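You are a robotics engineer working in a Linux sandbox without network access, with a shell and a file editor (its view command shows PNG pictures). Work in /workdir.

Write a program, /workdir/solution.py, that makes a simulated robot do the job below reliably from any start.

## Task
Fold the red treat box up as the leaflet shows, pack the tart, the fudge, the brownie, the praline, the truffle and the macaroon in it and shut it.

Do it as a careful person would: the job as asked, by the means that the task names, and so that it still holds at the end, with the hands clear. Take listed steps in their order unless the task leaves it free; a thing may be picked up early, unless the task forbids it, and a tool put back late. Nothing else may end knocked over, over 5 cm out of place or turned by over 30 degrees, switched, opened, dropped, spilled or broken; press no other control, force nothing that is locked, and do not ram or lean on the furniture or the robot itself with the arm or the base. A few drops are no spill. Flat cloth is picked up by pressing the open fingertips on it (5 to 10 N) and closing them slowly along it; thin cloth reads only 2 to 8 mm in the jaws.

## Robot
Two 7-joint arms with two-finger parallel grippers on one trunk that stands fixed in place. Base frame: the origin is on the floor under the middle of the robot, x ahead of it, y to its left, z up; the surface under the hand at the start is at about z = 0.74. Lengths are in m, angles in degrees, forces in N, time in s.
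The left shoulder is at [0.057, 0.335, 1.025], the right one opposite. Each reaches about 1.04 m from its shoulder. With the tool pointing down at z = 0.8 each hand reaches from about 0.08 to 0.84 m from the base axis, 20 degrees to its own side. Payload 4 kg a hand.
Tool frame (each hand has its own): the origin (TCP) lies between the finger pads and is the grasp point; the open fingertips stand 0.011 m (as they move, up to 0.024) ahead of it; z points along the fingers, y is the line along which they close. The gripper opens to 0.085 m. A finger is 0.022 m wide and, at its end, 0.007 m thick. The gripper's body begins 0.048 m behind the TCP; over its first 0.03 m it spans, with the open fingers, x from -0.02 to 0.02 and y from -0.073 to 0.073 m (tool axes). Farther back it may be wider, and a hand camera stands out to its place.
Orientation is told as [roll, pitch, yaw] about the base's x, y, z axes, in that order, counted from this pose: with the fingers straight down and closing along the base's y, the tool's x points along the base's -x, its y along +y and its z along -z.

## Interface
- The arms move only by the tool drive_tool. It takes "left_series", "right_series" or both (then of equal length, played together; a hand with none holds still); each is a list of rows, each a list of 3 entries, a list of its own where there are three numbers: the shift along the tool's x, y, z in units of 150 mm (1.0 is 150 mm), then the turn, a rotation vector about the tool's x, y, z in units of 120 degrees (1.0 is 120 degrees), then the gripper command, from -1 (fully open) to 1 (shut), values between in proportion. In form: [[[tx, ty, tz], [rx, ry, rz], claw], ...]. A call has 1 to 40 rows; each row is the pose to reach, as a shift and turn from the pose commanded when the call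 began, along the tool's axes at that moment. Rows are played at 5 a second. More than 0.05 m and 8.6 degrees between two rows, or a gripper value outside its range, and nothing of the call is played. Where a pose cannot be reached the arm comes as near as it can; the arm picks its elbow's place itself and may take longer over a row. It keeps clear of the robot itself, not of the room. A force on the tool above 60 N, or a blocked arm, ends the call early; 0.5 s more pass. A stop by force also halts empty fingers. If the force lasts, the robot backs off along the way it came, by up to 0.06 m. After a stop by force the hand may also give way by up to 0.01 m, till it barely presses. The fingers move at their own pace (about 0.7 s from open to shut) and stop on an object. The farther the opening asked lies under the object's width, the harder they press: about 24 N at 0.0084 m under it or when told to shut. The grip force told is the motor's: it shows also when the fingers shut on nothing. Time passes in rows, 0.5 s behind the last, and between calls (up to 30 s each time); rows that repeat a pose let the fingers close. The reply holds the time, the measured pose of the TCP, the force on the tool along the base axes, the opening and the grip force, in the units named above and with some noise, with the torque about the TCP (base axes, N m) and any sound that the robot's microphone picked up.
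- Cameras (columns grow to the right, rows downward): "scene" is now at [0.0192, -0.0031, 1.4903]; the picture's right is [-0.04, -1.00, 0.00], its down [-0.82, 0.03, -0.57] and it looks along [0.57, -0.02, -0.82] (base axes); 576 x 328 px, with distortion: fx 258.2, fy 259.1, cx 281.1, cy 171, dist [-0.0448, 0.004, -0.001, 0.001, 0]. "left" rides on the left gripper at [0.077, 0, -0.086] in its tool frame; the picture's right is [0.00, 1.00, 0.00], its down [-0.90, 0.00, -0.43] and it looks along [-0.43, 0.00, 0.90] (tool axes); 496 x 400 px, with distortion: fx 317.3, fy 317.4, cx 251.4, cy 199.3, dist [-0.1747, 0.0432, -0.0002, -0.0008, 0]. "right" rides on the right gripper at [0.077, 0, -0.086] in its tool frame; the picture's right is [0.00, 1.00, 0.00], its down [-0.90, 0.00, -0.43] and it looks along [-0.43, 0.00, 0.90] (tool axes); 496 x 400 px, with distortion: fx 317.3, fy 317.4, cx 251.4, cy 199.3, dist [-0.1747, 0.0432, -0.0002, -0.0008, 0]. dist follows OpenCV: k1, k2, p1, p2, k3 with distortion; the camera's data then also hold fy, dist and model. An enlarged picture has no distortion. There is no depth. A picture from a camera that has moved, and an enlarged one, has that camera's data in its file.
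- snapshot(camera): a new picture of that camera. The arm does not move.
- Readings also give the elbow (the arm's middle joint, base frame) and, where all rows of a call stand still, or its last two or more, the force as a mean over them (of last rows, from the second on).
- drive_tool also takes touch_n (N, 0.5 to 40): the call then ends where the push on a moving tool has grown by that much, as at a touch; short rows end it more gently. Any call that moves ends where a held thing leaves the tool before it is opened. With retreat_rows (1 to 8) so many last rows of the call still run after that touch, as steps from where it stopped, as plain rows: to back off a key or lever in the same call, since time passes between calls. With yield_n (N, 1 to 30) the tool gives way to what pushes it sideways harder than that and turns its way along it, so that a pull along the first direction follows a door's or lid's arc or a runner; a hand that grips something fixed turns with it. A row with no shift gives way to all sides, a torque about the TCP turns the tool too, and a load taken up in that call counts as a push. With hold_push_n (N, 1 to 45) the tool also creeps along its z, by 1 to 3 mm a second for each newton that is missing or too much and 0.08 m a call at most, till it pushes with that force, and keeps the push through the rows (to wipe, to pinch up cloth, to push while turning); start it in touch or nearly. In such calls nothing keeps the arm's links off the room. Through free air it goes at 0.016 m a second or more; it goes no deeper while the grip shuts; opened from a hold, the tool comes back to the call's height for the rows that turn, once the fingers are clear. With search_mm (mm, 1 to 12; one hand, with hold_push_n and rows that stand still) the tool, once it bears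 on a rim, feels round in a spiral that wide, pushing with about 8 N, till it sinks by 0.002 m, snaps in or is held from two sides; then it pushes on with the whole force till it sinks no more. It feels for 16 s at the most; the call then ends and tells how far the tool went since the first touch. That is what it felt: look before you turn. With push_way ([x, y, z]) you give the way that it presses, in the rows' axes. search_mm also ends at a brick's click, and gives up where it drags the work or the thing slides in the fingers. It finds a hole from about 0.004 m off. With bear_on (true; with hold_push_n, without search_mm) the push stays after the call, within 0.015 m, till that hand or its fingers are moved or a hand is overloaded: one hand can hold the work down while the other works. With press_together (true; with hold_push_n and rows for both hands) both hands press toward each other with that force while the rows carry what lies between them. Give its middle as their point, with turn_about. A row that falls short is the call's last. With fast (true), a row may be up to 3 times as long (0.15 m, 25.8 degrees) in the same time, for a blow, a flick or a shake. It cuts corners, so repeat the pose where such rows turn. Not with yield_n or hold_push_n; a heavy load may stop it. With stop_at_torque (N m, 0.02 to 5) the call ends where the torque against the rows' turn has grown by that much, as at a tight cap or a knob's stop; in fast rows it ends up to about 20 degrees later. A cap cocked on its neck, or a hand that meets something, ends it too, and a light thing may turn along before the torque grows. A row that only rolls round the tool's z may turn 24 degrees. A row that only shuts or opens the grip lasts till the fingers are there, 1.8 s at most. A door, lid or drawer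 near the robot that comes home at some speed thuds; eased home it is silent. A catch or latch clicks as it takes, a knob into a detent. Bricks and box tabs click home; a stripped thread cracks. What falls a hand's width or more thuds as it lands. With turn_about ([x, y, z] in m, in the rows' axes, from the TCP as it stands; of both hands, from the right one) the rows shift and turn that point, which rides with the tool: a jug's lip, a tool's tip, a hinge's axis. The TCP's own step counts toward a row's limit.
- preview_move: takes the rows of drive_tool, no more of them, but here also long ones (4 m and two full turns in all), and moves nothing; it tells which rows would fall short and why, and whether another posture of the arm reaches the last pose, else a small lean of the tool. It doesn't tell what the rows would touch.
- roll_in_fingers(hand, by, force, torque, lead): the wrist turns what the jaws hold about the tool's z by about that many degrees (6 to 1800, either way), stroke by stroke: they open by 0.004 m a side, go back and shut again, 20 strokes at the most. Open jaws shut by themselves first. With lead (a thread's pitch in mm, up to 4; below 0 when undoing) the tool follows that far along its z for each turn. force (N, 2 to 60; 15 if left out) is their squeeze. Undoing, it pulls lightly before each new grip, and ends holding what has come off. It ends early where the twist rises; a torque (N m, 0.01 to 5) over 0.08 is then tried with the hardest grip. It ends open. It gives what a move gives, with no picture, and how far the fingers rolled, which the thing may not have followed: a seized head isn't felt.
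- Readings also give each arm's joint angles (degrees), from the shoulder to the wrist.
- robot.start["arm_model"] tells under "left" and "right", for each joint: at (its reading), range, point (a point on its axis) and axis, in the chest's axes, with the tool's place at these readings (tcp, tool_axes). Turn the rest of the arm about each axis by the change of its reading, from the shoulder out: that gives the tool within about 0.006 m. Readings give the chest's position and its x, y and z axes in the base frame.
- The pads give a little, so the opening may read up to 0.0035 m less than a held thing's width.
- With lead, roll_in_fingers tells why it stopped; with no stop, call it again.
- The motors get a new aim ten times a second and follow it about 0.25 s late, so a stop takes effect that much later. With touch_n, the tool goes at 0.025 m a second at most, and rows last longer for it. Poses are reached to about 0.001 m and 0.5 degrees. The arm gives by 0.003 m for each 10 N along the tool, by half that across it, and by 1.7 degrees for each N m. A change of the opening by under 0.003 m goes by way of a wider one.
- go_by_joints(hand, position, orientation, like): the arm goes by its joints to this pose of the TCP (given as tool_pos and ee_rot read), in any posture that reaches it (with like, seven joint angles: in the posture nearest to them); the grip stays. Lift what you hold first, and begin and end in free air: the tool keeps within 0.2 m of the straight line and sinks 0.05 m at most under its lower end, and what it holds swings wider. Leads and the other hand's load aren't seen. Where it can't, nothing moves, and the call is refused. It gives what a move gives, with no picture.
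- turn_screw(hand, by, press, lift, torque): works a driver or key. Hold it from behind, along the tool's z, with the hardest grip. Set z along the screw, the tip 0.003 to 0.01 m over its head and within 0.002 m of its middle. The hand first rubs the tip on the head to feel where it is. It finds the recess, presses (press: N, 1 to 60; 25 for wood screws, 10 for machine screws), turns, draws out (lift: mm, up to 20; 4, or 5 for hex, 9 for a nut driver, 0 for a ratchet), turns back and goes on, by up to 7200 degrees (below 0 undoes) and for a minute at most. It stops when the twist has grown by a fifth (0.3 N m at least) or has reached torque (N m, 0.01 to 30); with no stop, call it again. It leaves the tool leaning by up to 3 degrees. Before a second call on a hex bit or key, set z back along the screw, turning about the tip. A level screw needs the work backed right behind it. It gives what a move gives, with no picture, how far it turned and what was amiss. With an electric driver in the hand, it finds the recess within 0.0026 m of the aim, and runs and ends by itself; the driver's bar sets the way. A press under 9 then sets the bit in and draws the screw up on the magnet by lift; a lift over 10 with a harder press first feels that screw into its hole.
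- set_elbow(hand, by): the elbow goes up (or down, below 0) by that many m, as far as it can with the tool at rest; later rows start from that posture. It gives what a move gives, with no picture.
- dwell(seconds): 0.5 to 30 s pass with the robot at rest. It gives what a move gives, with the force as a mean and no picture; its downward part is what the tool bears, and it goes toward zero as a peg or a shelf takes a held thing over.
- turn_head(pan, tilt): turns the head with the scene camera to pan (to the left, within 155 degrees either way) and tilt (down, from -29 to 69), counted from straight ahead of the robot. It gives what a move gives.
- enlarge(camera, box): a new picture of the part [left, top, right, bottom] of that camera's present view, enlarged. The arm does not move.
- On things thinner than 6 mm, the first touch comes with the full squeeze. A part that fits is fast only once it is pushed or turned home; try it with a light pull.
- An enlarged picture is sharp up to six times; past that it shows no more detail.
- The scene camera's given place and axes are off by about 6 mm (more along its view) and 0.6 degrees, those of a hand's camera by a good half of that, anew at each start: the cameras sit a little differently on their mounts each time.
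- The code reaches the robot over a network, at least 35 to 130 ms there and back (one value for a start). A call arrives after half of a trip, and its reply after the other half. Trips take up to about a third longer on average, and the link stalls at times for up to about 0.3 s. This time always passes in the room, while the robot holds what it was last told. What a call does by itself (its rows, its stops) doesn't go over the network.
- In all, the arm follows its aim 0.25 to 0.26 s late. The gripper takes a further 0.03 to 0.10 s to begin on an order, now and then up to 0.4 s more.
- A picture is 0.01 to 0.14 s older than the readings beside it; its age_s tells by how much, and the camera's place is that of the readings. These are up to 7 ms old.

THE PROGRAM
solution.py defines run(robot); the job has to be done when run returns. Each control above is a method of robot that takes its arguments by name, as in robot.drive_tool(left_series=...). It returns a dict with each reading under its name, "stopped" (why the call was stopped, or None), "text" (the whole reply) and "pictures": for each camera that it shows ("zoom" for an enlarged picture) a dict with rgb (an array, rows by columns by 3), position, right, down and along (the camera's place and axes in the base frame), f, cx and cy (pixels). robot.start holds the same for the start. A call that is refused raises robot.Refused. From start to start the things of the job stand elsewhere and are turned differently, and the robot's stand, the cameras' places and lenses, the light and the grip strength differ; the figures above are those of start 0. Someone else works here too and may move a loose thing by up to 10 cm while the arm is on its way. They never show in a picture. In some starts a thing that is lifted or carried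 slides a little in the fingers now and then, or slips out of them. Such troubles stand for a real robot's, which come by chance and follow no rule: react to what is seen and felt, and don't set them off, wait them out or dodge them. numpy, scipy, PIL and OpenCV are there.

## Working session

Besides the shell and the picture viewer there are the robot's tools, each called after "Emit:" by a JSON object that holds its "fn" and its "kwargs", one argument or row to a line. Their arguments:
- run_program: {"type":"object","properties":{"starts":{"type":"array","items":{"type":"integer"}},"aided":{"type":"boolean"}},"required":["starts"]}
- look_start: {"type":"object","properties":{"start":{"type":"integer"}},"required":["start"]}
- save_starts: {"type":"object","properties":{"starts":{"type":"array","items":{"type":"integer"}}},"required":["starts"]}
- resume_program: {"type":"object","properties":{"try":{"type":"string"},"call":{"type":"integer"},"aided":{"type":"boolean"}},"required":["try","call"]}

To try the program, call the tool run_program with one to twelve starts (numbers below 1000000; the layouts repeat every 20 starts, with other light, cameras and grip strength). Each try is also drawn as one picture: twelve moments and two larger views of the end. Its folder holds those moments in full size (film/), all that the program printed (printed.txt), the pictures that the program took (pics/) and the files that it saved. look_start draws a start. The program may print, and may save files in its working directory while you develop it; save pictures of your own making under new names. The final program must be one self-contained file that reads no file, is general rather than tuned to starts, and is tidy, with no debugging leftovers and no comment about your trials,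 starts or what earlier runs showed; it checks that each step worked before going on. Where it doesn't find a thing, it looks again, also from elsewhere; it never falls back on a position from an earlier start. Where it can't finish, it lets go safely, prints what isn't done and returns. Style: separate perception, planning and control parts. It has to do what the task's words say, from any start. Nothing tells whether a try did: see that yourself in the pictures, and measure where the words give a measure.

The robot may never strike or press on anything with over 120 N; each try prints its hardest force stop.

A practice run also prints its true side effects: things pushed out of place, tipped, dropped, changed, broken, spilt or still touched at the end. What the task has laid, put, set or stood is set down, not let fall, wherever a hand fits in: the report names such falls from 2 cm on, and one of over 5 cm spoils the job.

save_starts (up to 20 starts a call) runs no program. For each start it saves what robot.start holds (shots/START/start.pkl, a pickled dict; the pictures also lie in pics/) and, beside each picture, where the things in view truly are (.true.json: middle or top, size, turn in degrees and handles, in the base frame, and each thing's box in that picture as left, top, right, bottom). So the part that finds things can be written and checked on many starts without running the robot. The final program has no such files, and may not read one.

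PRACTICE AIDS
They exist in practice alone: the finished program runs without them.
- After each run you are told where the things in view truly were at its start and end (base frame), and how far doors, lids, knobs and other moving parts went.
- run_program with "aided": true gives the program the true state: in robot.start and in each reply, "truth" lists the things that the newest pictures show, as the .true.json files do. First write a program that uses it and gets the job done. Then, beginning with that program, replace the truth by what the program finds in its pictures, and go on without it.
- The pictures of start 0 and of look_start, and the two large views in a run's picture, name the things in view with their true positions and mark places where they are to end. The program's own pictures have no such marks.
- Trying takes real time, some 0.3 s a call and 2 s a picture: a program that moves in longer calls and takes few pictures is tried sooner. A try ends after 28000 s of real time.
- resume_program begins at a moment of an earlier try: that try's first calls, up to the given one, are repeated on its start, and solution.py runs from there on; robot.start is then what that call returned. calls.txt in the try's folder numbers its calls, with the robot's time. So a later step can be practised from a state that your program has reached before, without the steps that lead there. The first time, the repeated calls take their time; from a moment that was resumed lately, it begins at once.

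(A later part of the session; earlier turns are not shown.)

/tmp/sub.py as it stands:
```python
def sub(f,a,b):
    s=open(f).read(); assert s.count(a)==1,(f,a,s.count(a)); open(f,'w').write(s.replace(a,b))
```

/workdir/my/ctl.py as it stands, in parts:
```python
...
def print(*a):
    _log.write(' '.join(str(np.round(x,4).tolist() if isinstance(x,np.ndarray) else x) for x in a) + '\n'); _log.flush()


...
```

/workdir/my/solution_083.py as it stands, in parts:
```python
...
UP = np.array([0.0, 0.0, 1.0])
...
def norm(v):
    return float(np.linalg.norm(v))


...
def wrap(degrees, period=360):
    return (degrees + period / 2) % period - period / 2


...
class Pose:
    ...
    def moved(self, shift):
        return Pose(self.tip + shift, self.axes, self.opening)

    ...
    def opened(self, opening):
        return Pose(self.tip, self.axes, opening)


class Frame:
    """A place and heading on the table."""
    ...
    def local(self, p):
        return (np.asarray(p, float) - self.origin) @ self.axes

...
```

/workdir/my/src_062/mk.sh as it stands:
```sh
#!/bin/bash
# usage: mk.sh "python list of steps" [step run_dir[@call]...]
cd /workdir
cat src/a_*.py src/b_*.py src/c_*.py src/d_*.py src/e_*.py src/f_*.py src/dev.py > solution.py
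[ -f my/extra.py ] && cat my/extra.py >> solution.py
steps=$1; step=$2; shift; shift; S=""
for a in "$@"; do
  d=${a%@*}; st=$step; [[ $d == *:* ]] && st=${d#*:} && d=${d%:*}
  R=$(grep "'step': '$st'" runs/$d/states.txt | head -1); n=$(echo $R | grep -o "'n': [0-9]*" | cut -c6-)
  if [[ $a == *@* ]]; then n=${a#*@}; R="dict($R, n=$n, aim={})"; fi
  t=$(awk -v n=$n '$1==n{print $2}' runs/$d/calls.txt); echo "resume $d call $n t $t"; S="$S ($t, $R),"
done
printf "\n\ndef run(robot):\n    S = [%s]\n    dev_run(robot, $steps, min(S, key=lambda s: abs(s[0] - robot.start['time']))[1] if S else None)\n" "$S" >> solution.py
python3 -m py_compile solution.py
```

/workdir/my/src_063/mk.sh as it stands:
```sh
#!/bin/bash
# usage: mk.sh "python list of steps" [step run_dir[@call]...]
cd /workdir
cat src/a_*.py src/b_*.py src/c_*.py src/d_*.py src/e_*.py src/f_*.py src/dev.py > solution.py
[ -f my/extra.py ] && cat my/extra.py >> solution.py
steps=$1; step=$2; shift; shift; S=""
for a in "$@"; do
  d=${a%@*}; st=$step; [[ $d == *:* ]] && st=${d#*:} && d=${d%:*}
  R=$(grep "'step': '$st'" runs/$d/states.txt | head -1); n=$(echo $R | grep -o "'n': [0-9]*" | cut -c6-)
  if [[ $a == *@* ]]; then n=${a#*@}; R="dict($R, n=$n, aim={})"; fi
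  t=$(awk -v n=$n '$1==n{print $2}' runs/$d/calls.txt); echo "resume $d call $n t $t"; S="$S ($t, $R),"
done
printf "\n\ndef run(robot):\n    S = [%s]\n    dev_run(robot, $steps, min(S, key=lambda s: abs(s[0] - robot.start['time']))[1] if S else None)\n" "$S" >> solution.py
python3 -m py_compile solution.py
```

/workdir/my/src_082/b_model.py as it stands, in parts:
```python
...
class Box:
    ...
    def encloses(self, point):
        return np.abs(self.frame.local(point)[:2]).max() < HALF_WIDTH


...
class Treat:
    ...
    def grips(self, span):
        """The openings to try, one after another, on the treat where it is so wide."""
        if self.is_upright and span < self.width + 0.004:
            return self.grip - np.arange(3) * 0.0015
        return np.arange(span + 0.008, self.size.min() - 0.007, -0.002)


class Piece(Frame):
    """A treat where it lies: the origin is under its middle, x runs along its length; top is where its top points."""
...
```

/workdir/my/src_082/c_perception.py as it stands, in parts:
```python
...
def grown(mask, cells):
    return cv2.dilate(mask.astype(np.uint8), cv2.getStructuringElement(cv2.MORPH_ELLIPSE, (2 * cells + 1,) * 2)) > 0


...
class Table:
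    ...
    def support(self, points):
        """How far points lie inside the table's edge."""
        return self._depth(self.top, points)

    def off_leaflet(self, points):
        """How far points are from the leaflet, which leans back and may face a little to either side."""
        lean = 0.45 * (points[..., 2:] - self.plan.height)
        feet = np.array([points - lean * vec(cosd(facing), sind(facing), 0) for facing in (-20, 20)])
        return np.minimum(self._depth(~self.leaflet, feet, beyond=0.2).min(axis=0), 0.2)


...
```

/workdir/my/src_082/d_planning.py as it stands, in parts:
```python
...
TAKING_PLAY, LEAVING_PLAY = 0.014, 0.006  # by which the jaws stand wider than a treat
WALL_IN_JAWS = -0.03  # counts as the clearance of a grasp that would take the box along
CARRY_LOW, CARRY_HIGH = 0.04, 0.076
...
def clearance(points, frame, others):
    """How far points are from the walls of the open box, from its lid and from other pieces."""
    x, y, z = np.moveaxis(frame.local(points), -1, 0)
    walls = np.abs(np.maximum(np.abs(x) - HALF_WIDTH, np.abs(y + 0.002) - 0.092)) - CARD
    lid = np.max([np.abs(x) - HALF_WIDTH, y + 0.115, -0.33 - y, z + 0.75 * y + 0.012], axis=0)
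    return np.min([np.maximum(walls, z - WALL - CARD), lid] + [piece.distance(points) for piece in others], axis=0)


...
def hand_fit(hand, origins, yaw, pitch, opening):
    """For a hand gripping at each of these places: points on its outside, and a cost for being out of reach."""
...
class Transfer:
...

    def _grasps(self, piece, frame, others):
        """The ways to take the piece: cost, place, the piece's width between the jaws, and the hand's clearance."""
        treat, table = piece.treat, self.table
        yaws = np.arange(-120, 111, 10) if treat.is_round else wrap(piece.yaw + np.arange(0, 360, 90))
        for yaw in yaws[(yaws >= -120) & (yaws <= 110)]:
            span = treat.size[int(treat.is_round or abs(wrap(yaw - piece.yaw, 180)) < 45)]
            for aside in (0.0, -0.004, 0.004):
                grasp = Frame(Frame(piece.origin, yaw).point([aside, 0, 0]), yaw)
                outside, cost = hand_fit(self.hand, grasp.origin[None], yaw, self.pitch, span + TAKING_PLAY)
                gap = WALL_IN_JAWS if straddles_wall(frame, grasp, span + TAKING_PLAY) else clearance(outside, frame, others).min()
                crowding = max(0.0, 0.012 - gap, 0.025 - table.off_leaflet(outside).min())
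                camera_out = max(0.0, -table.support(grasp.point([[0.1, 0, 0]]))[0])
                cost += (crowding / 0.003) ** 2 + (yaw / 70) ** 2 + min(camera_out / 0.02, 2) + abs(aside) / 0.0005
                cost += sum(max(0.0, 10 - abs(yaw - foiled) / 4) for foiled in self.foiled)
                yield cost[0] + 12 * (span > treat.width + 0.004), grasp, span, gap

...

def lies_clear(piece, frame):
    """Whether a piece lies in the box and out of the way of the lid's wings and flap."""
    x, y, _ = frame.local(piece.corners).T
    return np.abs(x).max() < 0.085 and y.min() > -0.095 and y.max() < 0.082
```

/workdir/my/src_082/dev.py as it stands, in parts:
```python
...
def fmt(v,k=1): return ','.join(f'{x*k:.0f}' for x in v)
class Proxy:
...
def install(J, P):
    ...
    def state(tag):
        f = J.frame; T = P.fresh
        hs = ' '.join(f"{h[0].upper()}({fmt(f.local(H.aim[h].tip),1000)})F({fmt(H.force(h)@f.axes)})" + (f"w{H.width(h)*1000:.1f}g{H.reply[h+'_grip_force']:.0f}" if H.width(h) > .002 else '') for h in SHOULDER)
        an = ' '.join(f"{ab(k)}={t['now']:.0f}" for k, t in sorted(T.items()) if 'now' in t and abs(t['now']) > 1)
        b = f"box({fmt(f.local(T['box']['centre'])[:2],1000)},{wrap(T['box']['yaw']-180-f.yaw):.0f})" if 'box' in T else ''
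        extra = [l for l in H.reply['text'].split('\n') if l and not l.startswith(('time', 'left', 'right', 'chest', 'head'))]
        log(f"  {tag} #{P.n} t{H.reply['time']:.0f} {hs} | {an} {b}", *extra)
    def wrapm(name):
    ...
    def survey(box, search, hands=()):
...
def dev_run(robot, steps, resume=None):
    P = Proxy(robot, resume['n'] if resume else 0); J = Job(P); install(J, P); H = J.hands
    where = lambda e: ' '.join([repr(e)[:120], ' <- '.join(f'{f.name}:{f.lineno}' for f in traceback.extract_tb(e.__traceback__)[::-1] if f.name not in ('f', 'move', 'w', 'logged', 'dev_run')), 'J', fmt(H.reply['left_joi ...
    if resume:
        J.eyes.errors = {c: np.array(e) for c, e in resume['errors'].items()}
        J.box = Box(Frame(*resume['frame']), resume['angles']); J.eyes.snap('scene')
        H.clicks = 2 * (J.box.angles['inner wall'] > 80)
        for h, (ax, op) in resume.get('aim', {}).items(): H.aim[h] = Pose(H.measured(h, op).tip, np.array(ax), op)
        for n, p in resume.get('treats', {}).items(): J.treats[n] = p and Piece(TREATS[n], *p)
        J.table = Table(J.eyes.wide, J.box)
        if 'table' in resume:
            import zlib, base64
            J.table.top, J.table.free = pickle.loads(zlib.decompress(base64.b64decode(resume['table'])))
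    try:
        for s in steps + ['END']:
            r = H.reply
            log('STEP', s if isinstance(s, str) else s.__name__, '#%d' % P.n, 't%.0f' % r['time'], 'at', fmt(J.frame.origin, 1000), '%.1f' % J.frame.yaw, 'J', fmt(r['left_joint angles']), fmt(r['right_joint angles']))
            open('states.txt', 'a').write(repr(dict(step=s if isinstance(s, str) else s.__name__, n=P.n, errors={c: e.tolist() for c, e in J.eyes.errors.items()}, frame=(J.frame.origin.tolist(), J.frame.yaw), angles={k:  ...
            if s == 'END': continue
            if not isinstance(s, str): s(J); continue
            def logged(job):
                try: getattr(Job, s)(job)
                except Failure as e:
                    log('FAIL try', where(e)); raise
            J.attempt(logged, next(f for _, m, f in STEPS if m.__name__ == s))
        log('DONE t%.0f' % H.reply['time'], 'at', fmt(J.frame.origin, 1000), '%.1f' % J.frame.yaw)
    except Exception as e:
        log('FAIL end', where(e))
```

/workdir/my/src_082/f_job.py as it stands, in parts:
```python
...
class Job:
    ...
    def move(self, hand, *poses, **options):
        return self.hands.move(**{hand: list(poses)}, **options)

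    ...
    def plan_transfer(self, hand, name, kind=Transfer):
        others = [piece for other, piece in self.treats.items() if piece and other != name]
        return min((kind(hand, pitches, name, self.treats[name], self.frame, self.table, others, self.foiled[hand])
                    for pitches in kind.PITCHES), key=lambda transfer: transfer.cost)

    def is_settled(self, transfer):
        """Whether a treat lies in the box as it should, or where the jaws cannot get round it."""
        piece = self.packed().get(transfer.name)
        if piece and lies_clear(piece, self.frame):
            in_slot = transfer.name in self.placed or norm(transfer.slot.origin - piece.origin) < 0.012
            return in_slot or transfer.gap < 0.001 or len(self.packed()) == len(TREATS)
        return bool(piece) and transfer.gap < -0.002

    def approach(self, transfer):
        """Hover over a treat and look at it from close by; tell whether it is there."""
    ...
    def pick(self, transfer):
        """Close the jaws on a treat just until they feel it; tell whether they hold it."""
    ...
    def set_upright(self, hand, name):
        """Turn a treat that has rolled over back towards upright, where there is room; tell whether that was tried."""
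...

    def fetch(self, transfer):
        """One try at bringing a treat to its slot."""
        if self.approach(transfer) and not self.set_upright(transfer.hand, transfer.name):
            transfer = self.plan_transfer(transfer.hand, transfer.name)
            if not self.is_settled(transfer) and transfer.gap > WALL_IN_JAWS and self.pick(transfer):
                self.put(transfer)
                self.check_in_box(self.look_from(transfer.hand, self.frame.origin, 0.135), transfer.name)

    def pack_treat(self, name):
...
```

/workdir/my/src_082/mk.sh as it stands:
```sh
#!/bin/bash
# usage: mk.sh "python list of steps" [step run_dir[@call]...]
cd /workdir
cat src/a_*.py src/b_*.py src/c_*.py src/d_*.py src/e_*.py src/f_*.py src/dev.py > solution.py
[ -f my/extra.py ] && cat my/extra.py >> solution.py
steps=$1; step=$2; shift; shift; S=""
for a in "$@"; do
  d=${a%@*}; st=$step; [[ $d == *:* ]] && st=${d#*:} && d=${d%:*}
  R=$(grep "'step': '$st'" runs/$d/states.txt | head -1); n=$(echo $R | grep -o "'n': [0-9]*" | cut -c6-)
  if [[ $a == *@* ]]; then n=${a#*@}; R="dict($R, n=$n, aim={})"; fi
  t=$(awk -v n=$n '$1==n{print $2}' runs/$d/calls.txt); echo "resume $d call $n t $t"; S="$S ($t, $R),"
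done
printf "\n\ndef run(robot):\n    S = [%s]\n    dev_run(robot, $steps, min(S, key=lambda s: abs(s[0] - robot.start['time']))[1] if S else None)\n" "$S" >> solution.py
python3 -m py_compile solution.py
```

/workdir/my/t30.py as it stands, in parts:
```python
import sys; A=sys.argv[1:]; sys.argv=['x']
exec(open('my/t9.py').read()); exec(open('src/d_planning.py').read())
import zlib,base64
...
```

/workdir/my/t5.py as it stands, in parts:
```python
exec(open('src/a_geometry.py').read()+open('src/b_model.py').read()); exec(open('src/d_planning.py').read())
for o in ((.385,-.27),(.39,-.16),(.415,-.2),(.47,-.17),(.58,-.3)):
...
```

View /workdir/my/m1.png

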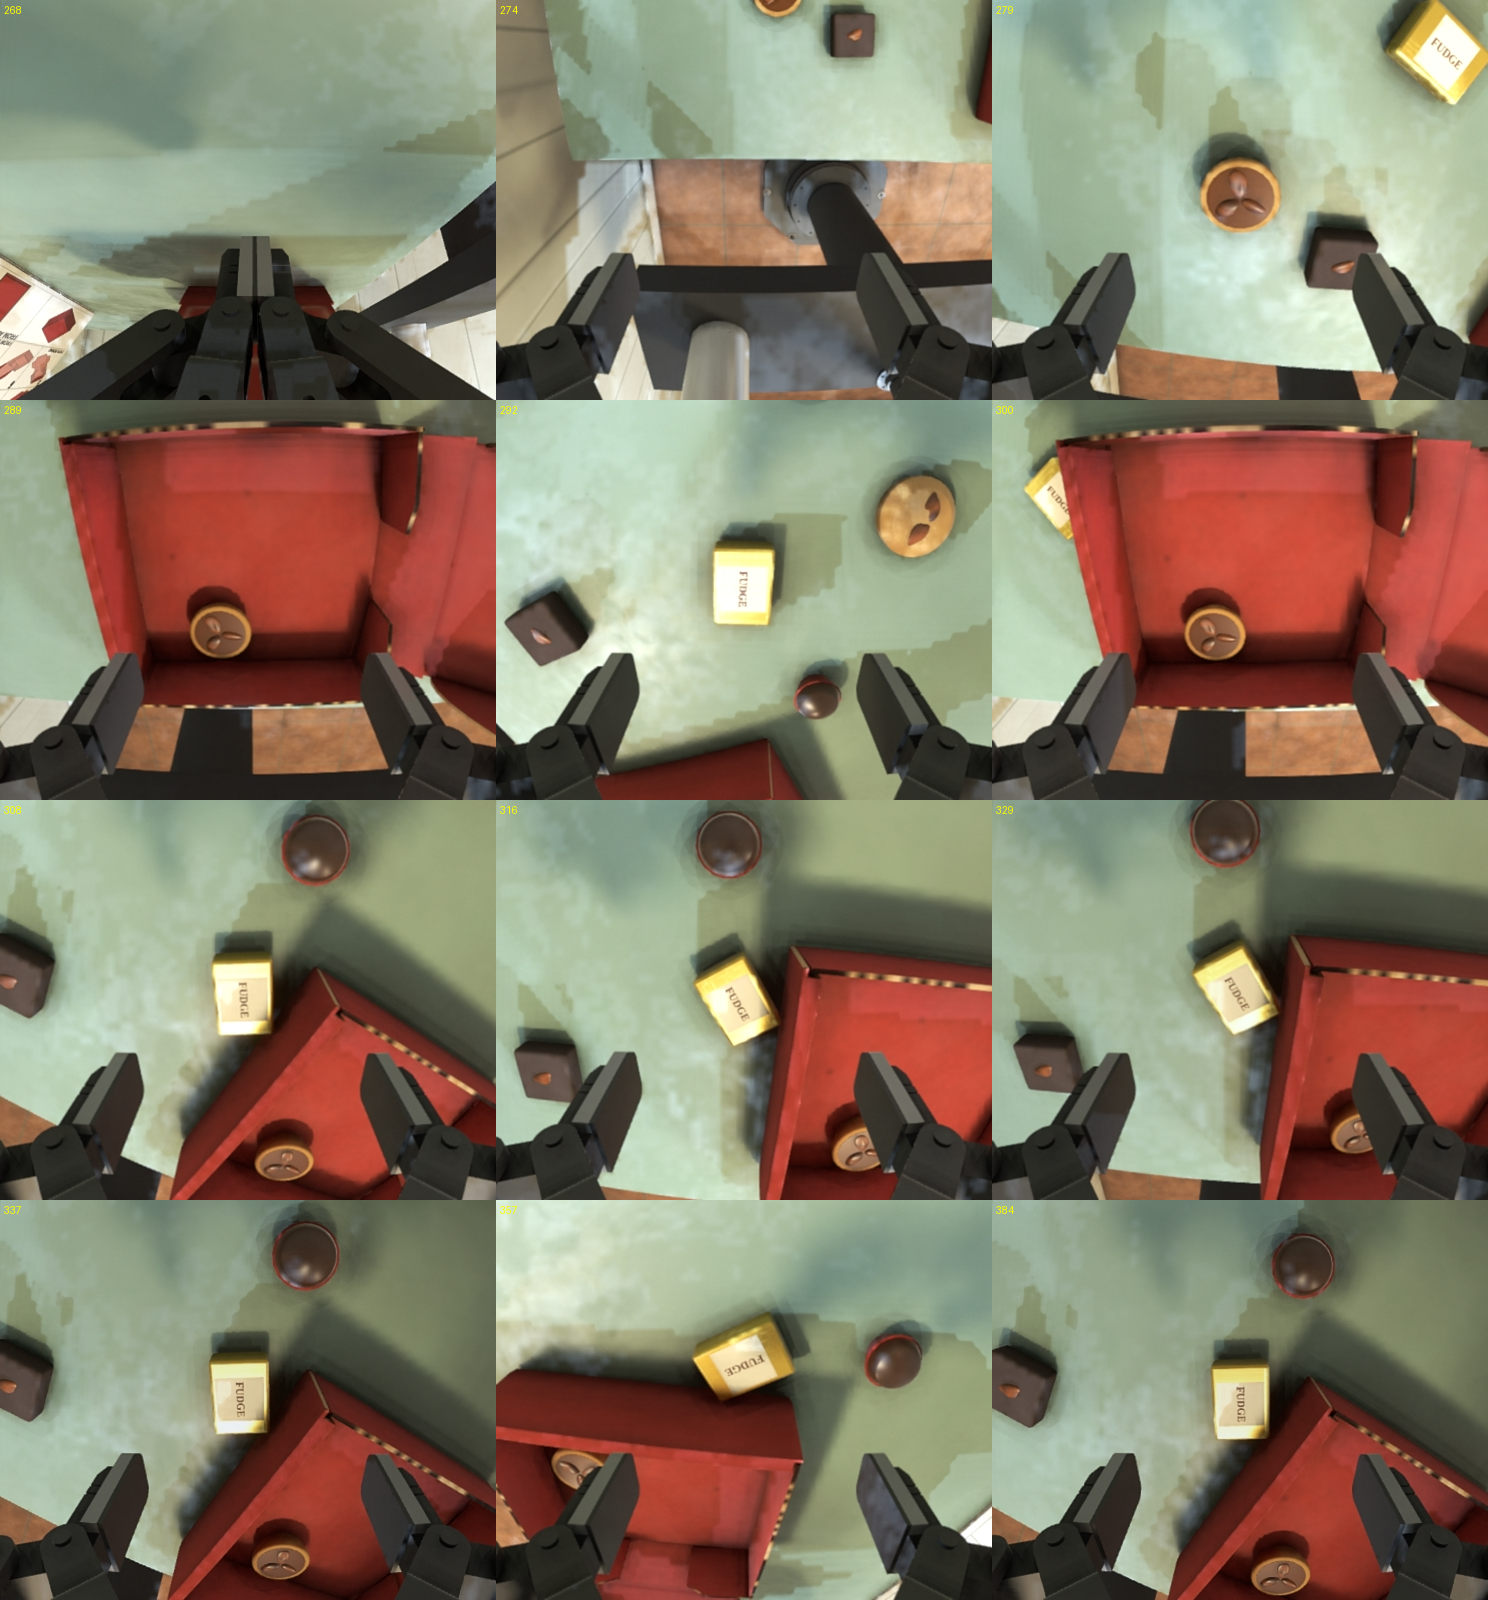

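```bash
cd /workdir; cat /tmp/sub.py
python3 - <<'E'
import sys; sys.path.insert(0,'/tmp')
from sub import sub
sub('src/b_model.py','''        if self.is_upright and span < self.width + 0.004:
            return self.grip - np.arange(3) * 0.0015
        return np.arange(span + 0.008, self.size.min() - 0.007, -0.002)
''','''        if not self.is_upright:
            return np.arange(span + 0.008, self.size.min() - 0.007, -0.002)
        usual = self.grip - np.arange(3) * 0.0015
        return usual if span < self.width + 0.004 else np.append(np.arange(span + 0.008, self.grip + 0.001, -0.002), usual)
''')
sub('src/d_planning.py','''    def _grasps(self, piece, frame, others):
        """The ways to take the piece: cost, place, the piece's width between the jaws, and the hand's clearance."""
        treat, table = piece.treat, self.table
        yaws = np.arange(-120, 111, 10) if treat.is_round else wrap(piece.yaw + np.arange(0, 360, 90))
        for yaw in yaws[(yaws >= -120) & (yaws <= 110)]:
            span = treat.size[int(treat.is_round or abs(wrap(yaw - piece.yaw, 180)) < 45)]
            for aside in''','''    def _closings(self, piece):
        """The yaws at which the jaws may close on the piece, each with its width between them."""
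        treat = piece.treat
        yaws = GRASP_YAWS if treat.is_round else wrap(piece.yaw + np.arange(0, 360, 90))
        return [(yaw, treat.size[int(treat.is_round or abs(wrap(yaw - piece.yaw, 180)) < 45)])
                for yaw in yaws if GRASP_YAWS[0] <= yaw <= GRASP_YAWS[-1]]

    def _grasps(self, piece, frame, others):
        """The ways to take the piece: cost, place, the piece's width between the jaws, and the hand's clearance."""
        treat, table = piece.treat, self.table
        for yaw, span in self._closings(piece):
            for aside in''')
sub('src/d_planning.py','''WALL_IN_JAWS = -0.03''','''GRASP_YAWS = np.arange(-120, 111, 10)
WALL_IN_JAWS = -0.03''')
sub('src/d_planning.py','''def lies_clear(piece, frame):''','''class Freeing(Transfer):
    """A transfer along the table, for a piece that is hemmed in. The jaws may close on its corners."""

    def _closings(self, piece):
        return [(yaw, np.ptp(Frame(piece.origin, yaw).local(piece.corners)[:, 1])) for yaw in GRASP_YAWS]

    def find_slot(self, frame, others):
        """The cost and the place of an open spot near by to which the straight way is free."""
        shifts = np.stack(np.meshgrid(*[np.arange(-0.09, 0.091, 0.015)] * 2, [0.0]), axis=-1).reshape(-1, 3)
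        ends, costs = self.grasp.origin + shifts, np.linalg.norm(shifts, axis=1) / 0.03
        for share in (0.25, 0.5, 0.75, 1.0):
            origins = self.grasp.origin + shifts * share
            outside, cost = hand_fit(self.hand, origins, self.grasp.yaw, self.pitch, self.span + TAKING_PLAY)
            gap = np.minimum(clearance(outside, frame, others), self.table.off_leaflet(outside) - 0.015).min(axis=1)
            gap = np.minimum(gap, clearance(origins, frame, others) - norm(self.treat.size[:2]) / 2)
            costs += cost + (np.maximum(0.003 - gap, 0) / 0.002) ** 2
        room = np.min([clearance(ends, frame, []), clearance(ends, frame, others) + 0.025, self.table.support(ends) + 0.025], axis=0)
        costs += (np.maximum(0.075 - room, 0) / 0.005) ** 2
        return costs.min(), Frame(ends[costs.argmin()], self.grasp.yaw)


def lies_clear(piece, frame):''')
sub('src/f_job.py','''    def fetch(self, transfer):
        """One try at bringing a treat to its slot."""
        if self.approach(transfer) and not self.set_upright(transfer.hand, transfer.name):
            transfer = self.plan_transfer(transfer.hand, transfer.name)
            if not self.is_settled(transfer) and transfer.gap > WALL_IN_JAWS and self.pick(transfer):
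''','''    def draw_free(self, transfer):
        """Draw a treat that the jaws cannot get round squarely out onto open table; tell whether that was tried."""
        hands, hand, piece = self.hands, transfer.hand, self.treats[transfer.name]
        if transfer.gap > 0 or self.box.encloses(piece.origin):
            return False
        freeing = self.plan_transfer(hand, transfer.name, Freeing)
        if freeing.gap < transfer.gap + 0.002:
            return False
        if self.pick(freeing):
            self.move(hand, hands.aim[hand].moved(freeing.slot.origin - freeing.grasp.origin + UP * 0.002), step=0.012)
            pose = hands.aim[hand]
            self.treats[transfer.name] = Piece(piece.treat, [*pose.tip[:2], piece.origin[2]], piece.yaw)
            self.move(hand, *[pose.opened(freeing.span + TAKING_PLAY)] * 3)
        return True

    def fetch(self, transfer):
        """One try at bringing a treat to its slot."""
        if self.approach(transfer) and not self.set_upright(transfer.hand, transfer.name):
            transfer = self.plan_transfer(transfer.hand, transfer.name)
            if self.is_settled(transfer) or self.draw_free(transfer):
                return
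            if transfer.gap > WALL_IN_JAWS and self.pick(transfer):
''')
E
ls my/extra* ; src/mk.sh "['find_blank']"; sed -n '/^class Table/,/^def /p' src/c_perception.py
```

```text
def sub(f,a,b):
    s=open(f).read(); assert s.count(a)==1,(f,a,s.count(a)); open(f,'w').write(s.replace(a,b))
my/extra_drill.py
my/extra_drop.py
class Table:
    """The table top as the scene camera shows it: where it ends, and what stands on it."""

    def __init__(self, view, box):
        self.plan = plan = Plan(view, (0.1, -0.95), (1.05, 0.65), box.frame.origin[2], 0.005)
        card = plan.silhouette(box)
        beside = -plan.redness[grown(card, 8) & ~grown(card, 2) & plan.shown]
        green = plan.shown & (-plan.redness > np.percentile(beside, 60) - 0.05)
        broad = cv2.morphologyEx((green | grown(card, 2)).astype(np.uint8), cv2.MORPH_OPEN, np.ones((9, 9)))
        labels = cv2.connectedComponents(broad)[1]
        whole = green & (labels == np.bincount(labels[card > 0]).argmax())
        self.top = cv2.fillConvexPoly(np.zeros_like(card), cv2.convexHull(cv2.findNonZero(whole.astype(np.uint8))), 1) > 0
        self.free = self.top & (green | grown(card, 2))
        self.leaflet = grown(~grown(~(self.top & plan.shown & ~self.free), 7), 7)

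    def _depth(self, mask, points, beyond=-0.2):
        inside, outside = (cv2.distanceTransform(m.astype(np.uint8), cv2.DIST_L2, 5) for m in (mask, ~mask))
        depth = (inside - outside - np.where(mask, 0.5, -0.5)).astype(np.float32) * self.plan.pixel
        return sample(depth, self.plan.cells(points), outside=beyond)

    def room(self, points):
        """How far points are from anything but the box, or from the table's edge; below 0 where they are not clear."""
        return self._depth(self.free, points)

    def support(self, points):
        """How far points lie inside the table's edge."""
        return self._depth(self.top, points)

    def off_leaflet(self, points):
        """How far points are from the leaflet, which leans back and may face a little to either side."""
        lean = 0.45 * (points[..., 2:] - self.plan.height)
        feet = np.array([points - lean * vec(cosd(facing), sind(facing), 0) for facing in (-20, 20)])
        return np.minimum(self._depth(~self.leaflet, feet, beyond=0.2).min(axis=0), 0.2)


def tint(rgb):
```

Emit:
{"fn": "run_program", "kwargs": {
  "starts": [148],
  "aided": true
}}

```text
start 148: the program ran to its end; ended at 26 s after 14 calls; force stops 0; side effects: treats lid is still touched; picture: runs/084_start148/film.png
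truly, at the start (base frame, m): red treat box middle [0.524, -0.184, 0.741], turned -174.0 degrees; tart middle [0.533, 0.26, 0.749], turned -105.0 degrees; red treat box inside top [0.525, -0.186, 0.743], turned -174.0 degrees; fudge middle [0.635, 0.168, 0.749], turned -112.0 degrees; brownie middle [0.495, 0.184, 0.749], turned -86.0 degrees; praline middle [0.745, 0.172, 0.748], turned -171.0 degrees; truffle middle [0.654, 0.067, 0.753], turned -13.0 degrees; macaroon middle [0.711, 0.276, 0.752], turned 21.0 degrees; red treat box front wall middle [0.511, -0.06, 0.741], turned to -0.0 degrees (shut 90.0, open 0.0); red treat box right side middle [0.406, -0.197, 0.741], turned to 0.0 degrees (shut 90.0, open 0.0); red treat box left side middle [0.643, -0.171, 0.741], turned to 0.0 degrees (shut 90.0, open 0.0); red treat box wall top middle [0.508, -0.03, 0.741], turned to -0.0 degrees (shut 90.0, open 0.0); red treat box back wall middle [0.538, -0.308, 0.741], turned to -0.0 degrees (shut 90.0, open 0.0); red treat box right front ear middle [0.393, -0.075, 0.741], turned to -0.0 degrees (shut 90.0, open 0.0); red treat box left front ear middle [0.629, -0.049, 0.741], turned to -0.0 degrees (shut 90.0, open 0.0); red treat box inner wall middle [0.504, 0.0, 0.741], turned to -0.0 degrees (shut 90.0, open 0.0)
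truly, at the end (base frame, m): red treat box middle [0.524, -0.184, 0.742], turned -174.0 degrees; tart middle [0.533, 0.26, 0.749], turned -105.0 degrees; red treat box inside top [0.525, -0.186, 0.743], turned -174.0 degrees; fudge middle [0.635, 0.168, 0.749], turned -112.0 degrees; brownie middle [0.495, 0.184, 0.749], turned -86.0 degrees; praline middle [0.745, 0.172, 0.748], turned -171.0 degrees; truffle middle [0.654, 0.067, 0.753], turned -13.0 degrees; macaroon middle [0.711, 0.276, 0.752], turned 21.0 degrees; red treat box lid middle [0.551, -0.426, 0.741], turned to 0.0 degrees (shut 90.0, open 0.0); red treat box back wall middle [0.538, -0.308, 0.742], turned to -0.0 degrees (shut 90.0, open 0.0); red treat box right lid wing middle [0.443, -0.441, 0.742], turned to 0.0 degrees (shut 90.0, open 0.0); red treat box left lid wing middle [0.66, -0.418, 0.742], turned to 0.0 degrees (shut 90.0, open 0.0); red treat box right back ear middle [0.42, -0.319, 0.742], turned to 0.0 degrees (shut 90.0, open 0.0); red treat box left back ear middle [0.656, -0.293, 0.742], turned to 0.0 degrees (shut 90.0, open 0.0); red treat box front wall middle [0.511, -0.06, 0.742], turned to 0.0 degrees (shut 90.0, open 0.0); red treat box wall top middle [0.508, -0.03, 0.742], turned to 0.0 degrees (shut 90.0, open 0.0)
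truly, parts that move: red treat box front wall turns from 90 (shut) to 0 (open) degrees: -0 at the start, -0 to -0 on the way, 0 at the end; red treat box right side turns from 90 (shut) to 0 (open) degrees: 0 at the start, 0 to 0 on the way, 0 at the end; red treat box left side turns from 90 (shut) to 0 (open) degrees: 0 at the start, 0 to 0 on the way, 0 at the end; red treat box wall top turns from 90 (shut) to 0 (open) degrees: -0 at the start, -0 to -0 on the way, 0 at the end; red treat box back wall turns from 90 (shut) to 0 (open) degrees: -0 at the start, -0 to -0 on the way, -0 at the end; red treat box right front ear turns from 90 (shut) to 0 (open) degrees: -0 at the start, -0 to -0 on the way, -0 at the end; red treat box left front ear turns from 90 (shut) to 0 (open) degrees: -0 at the start, -0 to -0 on the way, -0 at the end; red treat box inner wall turns from 90 (shut) to 0 (open) degrees: -0 at the start, -0 to -0 on the way, -0 at the end
```

```bash
cd /workdir; python3 - <<'E'
import ast
def load(d,step):
    for l in open(f'runs/{d}/states.txt'):
        if f"'step': '{step}'" in l[:40]: return eval(l)
a=load('084_start148','END'); b=load('082_start68','pack')
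print(a['frame'], b['frame'], b['angles'], b['treats'])
z=a['frame'][0][2]
a.update(step='pack', n=262, frame=([0.514,-0.076,z],1.0), angles=b['angles'], aim={}, treats={n:None for n in b['treats']})
a['treats']['tart']=([0.463,-0.054,z+0.003],-94.0)
open('runs/083_start148/states.txt','w').write(repr(a)+'\n')
E
cat > my/extra.py <<'E'
def prep(J):
    J.fallen.add('fudge'); J.placed.add('tart')
    J.survey({"back wall": (10, 80), "lid": (-25, 30)})
    J.table = J.table
def fudge(J):
    J.pack_treat('fudge')
E
grep -n "resume\['table'\]" src/dev.py; python3 - <<'E'
import sys; sys.path.insert(0,'/tmp')
from sub import sub
sub('/workdir/src/dev.py',"""decompress(base64.b64decode(resume['table'])))
""","""decompress(base64.b64decode(resume['table'])))
            T = J.table; T.leaflet = grown(~grown(~(T.top & T.plan.shown & ~T.free), 7), 7)
""")
sub('/workdir/src/dev.py',"""| {an} {b}", *extra)""","""| {an} {b}", *extra, *(['JR', fmt(H.reply['right_joint angles']), 'E', fmt(H.reply['right_elbow'], 1000)] if tag in ('travel', 'withdraw') else []))""")
E
src/mk.sh "[prep, fudge]" pack 083_start148
```

```text
([0.5251627856927439, -0.1844967223299551, 0.7402677845532746], 6.211521720735068) ([0.5195889373557903, -0.07992901839807959, 0.7404], 0.6072955468285014) {'floor': 0.0, 'front wall': 90.39610593108384, 'wall top': 83.81924855747471, 'inner wall': 100.17853781486909, 'back wall': 35.461504860366766, 'lid': 0.43008221577264494, 'flap': 79.71571100985656, 'near side': 88.29324402378013, 'near tab': 0.0, 'near wing': 90.72730400169891, 'near back ear': 86.78725504427493, 'near front ear': 90.13053501888207, 'far side': 88.96178185564173, 'far tab': 0.0, 'far wing': 90.0011896338898, 'far back ear': 84.14728091725448, 'far front ear': 90.0} {'tart': None, 'fudge': None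, 'brownie': None, 'praline': None, 'truffle': None, 'macaroon': None}
89:            J.table.top, J.table.free = pickle.loads(zlib.decompress(base64.b64decode(resume['table'])))
resume 083_start148 call 262 t 429.8
```

Emit:
{"fn": "resume_program", "kwargs": {
  "try": "083_start148",
  "call": 262,
  "aided": true
}}

```text
start 148: the program ran to its end; ended at 499 s after 41 calls; force stops 0; side effects: none; picture: runs/085_start148/film.png
truly, at the start (base frame, m): red treat box middle [0.524, -0.184, 0.741], turned -174.0 degrees; tart middle [0.533, 0.26, 0.749], turned -105.0 degrees; red treat box inside top [0.525, -0.186, 0.743], turned -174.0 degrees; fudge middle [0.635, 0.168, 0.749], turned -112.0 degrees; brownie middle [0.495, 0.184, 0.749], turned -86.0 degrees; praline middle [0.745, 0.172, 0.748], turned -171.0 degrees; truffle middle [0.654, 0.067, 0.753], turned -13.0 degrees; macaroon middle [0.711, 0.276, 0.752], turned 21.0 degrees; red treat box front wall middle [0.511, -0.06, 0.741], turned to -0.0 degrees (shut 90.0, open 0.0); red treat box right side middle [0.406, -0.197, 0.741], turned to 0.0 degrees (shut 90.0, open 0.0); red treat box left side middle [0.643, -0.171, 0.741], turned to 0.0 degrees (shut 90.0, open 0.0); red treat box wall top middle [0.508, -0.03, 0.741], turned to -0.0 degrees (shut 90.0, open 0.0); red treat box back wall middle [0.538, -0.308, 0.741], turned to -0.0 degrees (shut 90.0, open 0.0); red treat box right front ear middle [0.393, -0.075, 0.741], turned to -0.0 degrees (shut 90.0, open 0.0); red treat box left front ear middle [0.629, -0.049, 0.741], turned to -0.0 degrees (shut 90.0, open 0.0); red treat box inner wall middle [0.504, 0.0, 0.741], turned to -0.0 degrees (shut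 90.0, open 0.0)
truly, at the end (base frame, m): red treat box middle [0.513, -0.075, 0.741], turned -178.0 degrees; tart middle [0.462, -0.052, 0.752], turned -94.0 degrees; red treat box inside top [0.513, -0.077, 0.743], turned -178.0 degrees; fudge middle [0.462, -0.113, 0.752], turned -178.0 degrees; brownie middle [0.495, 0.184, 0.749], turned -86.0 degrees; praline middle [0.745, 0.172, 0.748], turned -171.0 degrees; truffle middle [0.654, 0.067, 0.753], turned -13.0 degrees; macaroon middle [0.711, 0.276, 0.752], turned 21.0 degrees; red treat box wall top middle [0.51, 0.018, 0.797], turned to 82.6 degrees (shut 90.0, open 0.0); red treat box lid flap middle [0.522, -0.358, 0.899], turned to 77.7 degrees (shut 90.0, open 0.0); red treat box left side middle [0.605, -0.072, 0.769], turned to 89.6 degrees (shut 90.0, open 0.0); red treat box inner wall middle [0.511, 0.015, 0.77], turned to 96.6 degrees (shut 90.0, open 0.0); red treat box right side middle [0.422, -0.078, 0.769], turned to 89.8 degrees (shut 90.0, open 0.0); red treat box front wall middle [0.51, 0.022, 0.769], turned to 89.5 degrees (shut 90.0, open 0.0); red treat box left back ear middle [0.579, -0.169, 0.769], turned to 85.3 degrees (shut 90.0, open 0.0); red treat box left front ear middle [0.573, 0.02, 0.769], turned to 89.6 degrees (shut 90.0, open 0.0)
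truly, parts that move: red treat box front wall turns from 90 (shut) to 0 (open) degrees: -0 at the start, -0.1 to 90.5 on the way, 89.5 at the end; red treat box right side turns from 90 (shut) to 0 (open) degrees: 0 at the start, 0 to 159.1 on the way, 89.8 at the end; red treat box left side turns from 90 (shut) to 0 (open) degrees: 0 at the start, 0 to 158.4 on the way, 89.6 at the end; red treat box wall top turns from 90 (shut) to 0 (open) degrees: -0 at the start, -0.2 to 97 on the way, 82.6 at the end; red treat box back wall turns from 90 (shut) to 0 (open) degrees: -0 at the start, -0.1 to 90.3 on the way, 35.5 at the end; red treat box right front ear turns from 90 (shut) to 0 (open) degrees: -0 at the start, -71.2 to 160.6 on the way, 89.6 at the end; red treat box left front ear turns from 90 (shut) to 0 (open) degrees: -0 at the start, -70.4 to 162.9 on the way, 89.6 at the end; red treat box inner wall turns from 90 (shut) to 0 (open) degrees: -0 at the start, -0 to 109 on the way, 96.6 at the end
```

```bash
cd /workdir; sed 's/| .*box(/| box(/' runs/085_start148/log.txt | cut -c1-230
```

```text
STEP prep #263 t430 at 514,-76,740 1.0 J 42,48,2,62,-1,70,-42 -40,54,-9,77,-22,72,-45
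SV1 #264 moved(2,-0,0.8) err(-3,1,0.2) bw=34? fbe=85 ffe=90 fs=90 fwg=89? flap=79 fw=91 iw=100/97 lid=1? nbe=86? nfe=90? ns=90 nwg=91? wt=84 ag 0.85/302 pics 1 cpu 0.8
STEP fudge #264 t430 at 516,-76,740 1.8 J 42,48,2,62,-1,70,-42 -40,54,-9,77,-22,72,-45
  travel #265 t434 L(-103,370,250)F(0,0,0)w85.2g0 R(-0,-391,60)F(1,0,-1) | box(-3,1,0) JR -40,54,-9,77,-22,72,-45 E 314,-550,1277
TR2 #268 scene fudge=True err fudg^(2,-5,0) brow(2,-2,2) pral(-1,-4) truf(-1,-3) maca(-3,-6) true(54,128,9) tilt 0 cpu 0.3
  travel #269 t437 L(56,122,89)F(-0,-0,0)w85.2g0 R(-0,-391,60)F(0,-0,0) | box(-3,1,0) JR -40,54,-9,77,-22,72,-45 E 314,-550,1277
SV3 #270 moved(0,-0,-0.1) err(-3,1,0.3) bw=35? fbe=85? ffe=90 fs=90 fwg=89? flap=79 fw=91 iw=100/97 nbe=86? nfe=90 ns=90? nwg=91? wt=84 ag 0.86/314 pics 1 cpu 0.5
TR4 #271 left fudge=True err fudg(2,-6,-27) true(54,128,9) tilt 0 cpu 0.0
NOTE pick fudge left cost 15 span 53 pitch 0>0 top (0,0,100) yaw 90 gap 11 at (568,47) slot (57,166,88)
  pick #272 t442 L(55,120,74)F(0,0,0)w67.2g0 R(0,-391,60)F(-0,1,1) | box(-3,1,0)
  touch #273 t445 L(55,122,2)F(-1,0,-0)w66.5g0 R(0,-391,60)F(0,-0,0) | box(-3,1,0)
  pick #274 t447 L(56,121,3)F(-0,-1,-0)w61.1g0 R(0,-391,60)F(0,-0,-0) | box(-3,1,0)
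  pick #275 t448 L(56,121,3)F(0,-0,-1)w59.2g0 R(0,-391,60)F(-0,-1,1) | box(-3,1,0)
  pick #276 t450 L(56,122,2)F(1,0,-0)w58.7g5 R(0,-391,60)F(0,-0,-0) | box(-3,1,0)
  pick #277 t451 L(56,122,4)F(0,1,-1)w67.1g0 R(0,-391,60)F(-1,-1,-0) | box(-3,1,0)
  pick #278 t452 L(55,121,90)F(-0,-0,-0)w67.1g0 R(0,-391,60)F(-0,-0,-0) | box(-3,1,0)
  travel #279 t455 L(56,121,90)F(0,-1,0)w85.3g0 R(0,-391,60)F(0,-0,0) | box(-3,1,0) JR -40,54,-9,77,-22,72,-45 E 314,-550,1277
SV5 #280 moved(-0,-0,0.0) err(-3,1,0.3) bw=35? fbe=85? ffe=90 fs=90 fwg=89? flap=79 fw=90 iw=100/97 nbe=86? nfe=90 ns=90? nwg=91? wt=84 ag 0.85/307 pics 1 cpu 0.4
TR6 #281 left fudge=True err fudg(3,-5,-3) true(56,128,9) tilt 0 cpu 0.0
NOTE pick fudge left cost 15 span 59 pitch 0>0 top (0,0,100) yaw -90 gap 12 at (571,48) slot (60,168,-92)
  pick #282 t461 L(59,124,73)F(1,-1,-0)w73.6g0 R(0,-390,60)F(-0,0,0) | box(-3,1,0)
  touch #283 t464 L(59,122,3)F(-0,-0,0)w73.6g0 R(0,-390,60)F(-0,-0,-0) | box(-3,1,0)
  pick #284 t466 L(59,123,3)F(1,-0,-1)w67.8g0 R(0,-390,60)F(-1,0,0) | box(-3,1,0)
  pick #285 t467 L(59,123,4)F(0,1,1)w64.9g0 R(0,-390,60)F(-0,0,-0) | box(-3,1,0)
  pick #286 t469 L(59,122,2)F(-0,1,1)w62.6g0 R(0,-390,60)F(-0,-0,-1) | box(-3,1,0)
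  pick #287 t470 L(60,123,4)F(0,-1,-0)w61.0g0 R(0,-390,60)F(-0,0,-0) | box(-3,1,0)
  pick #288 t471 L(59,123,3)F(0,0,-1)w58.7g0 R(0,-390,60)F(1,-0,-0) | box(-3,1,0)
  pick #289 t474 L(59,123,3)F(-0,-0,3)w58.7g7 R(0,-390,60)F(-0,-0,-0) | box(-3,1,0)
  draw_free #290 t475 L(60,167,5)F(0,-1,-1)w58.7g7 R(0,-390,60)F(0,-0,-0) | box(-3,1,0)
  draw_free #291 t476 L(60,167,5)F(-1,-1,0)w73.3g0 R(0,-390,60)F(-0,-0,-0) | box(-3,1,0)
  travel #292 t481 L(61,167,90)F(0,1,-0)w85.2g0 R(0,-390,60)F(-1,0,-0) | box(-3,1,0) JR -40,54,-9,77,-22,72,-45 E 314,-550,1277
SV7 #293 moved(-0,0,-0.0) err(-3,1,0.3) bw=35? fbe=85? ffe=90 fs=90 fwg=89? flap=79 fw=90 iw=100/97 nbe=86? nfe=90 ns=90? nwg=91? wt=84 ag 0.87/314 pics 1 cpu 0.5
TR8 #294 left fudge=True err fudg(2,-2,1) brow(2,-2,-10) truf(0,-2) true(61,173,9) tilt 0 cpu 0.1
NOTE pick fudge left cost 1 span 34 pitch 0>0 top (0,0,100) yaw 36 gap 21 at (573,96) slot (-53,-35,0)
  pick #295 t483 L(62,170,72)F(-1,1,0)w48.5g0 R(0,-391,60)F(0,-0,-0) | box(-3,1,0)
  touch #296 t486 L(63,170,3)F(1,0,-0)w48.5g0 R(0,-391,60)F(1,0,-1) | box(-3,1,0)
  pick #297 t488 L(63,170,3)F(-0,0,-0)w33.8g16 R(0,-391,60)F(-1,0,0) | box(-3,1,0)
  carry #298 t491 L(-54,-34,77)F(0,-0,-0)w33.8g16 R(0,-391,60)F(-0,-0,-0) | box(-3,1,0)
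SV9 #299 moved(-0,-0,0.1) err(-3,1,0.2) bw=35 fbe=85 ffe=90? fs=90? fwg=89? flap=79 fw=90? iw=100/97 nbe=86 nfe=90 ns=90 nwg=91? wt=84 ag 0.85/262 pics 1 cpu 0.4
  touch #300 t495 L(-54,-35,5)F(0,0,1)w33.8g16 R(-0,-391,60)F(-1,-0,1) | box(-3,1,0) stopped in row 2 (left hand): the force on the tool changed by as much as was asked; the commanded pose now lies on the row's line, as far along 
  put #301 t497 L(-54,-35,6)F(-0,1,-0)w40.1g0 R(-0,-391,60)F(0,-1,1) | box(-3,1,0)
  travel #302 t498 L(1,-0,134)F(0,0,-0)w85.2g0 R(0,-390,60)F(-0,0,0) | box(-3,1,0) JR -40,54,-9,77,-22,72,-45 E 316,-550,1276
TR10 #303 left fudge=True err fudg(-0,-3,1) true(-55,-35,12) tilt 0 cpu 0.1
STEP END #303 t498 at 516,-76,740 1.8 J 42,49,2,61,-2,70,-41 -40,54,-9,77,-22,72,-45
DONE t498 at 516,-76,740 1.8
```

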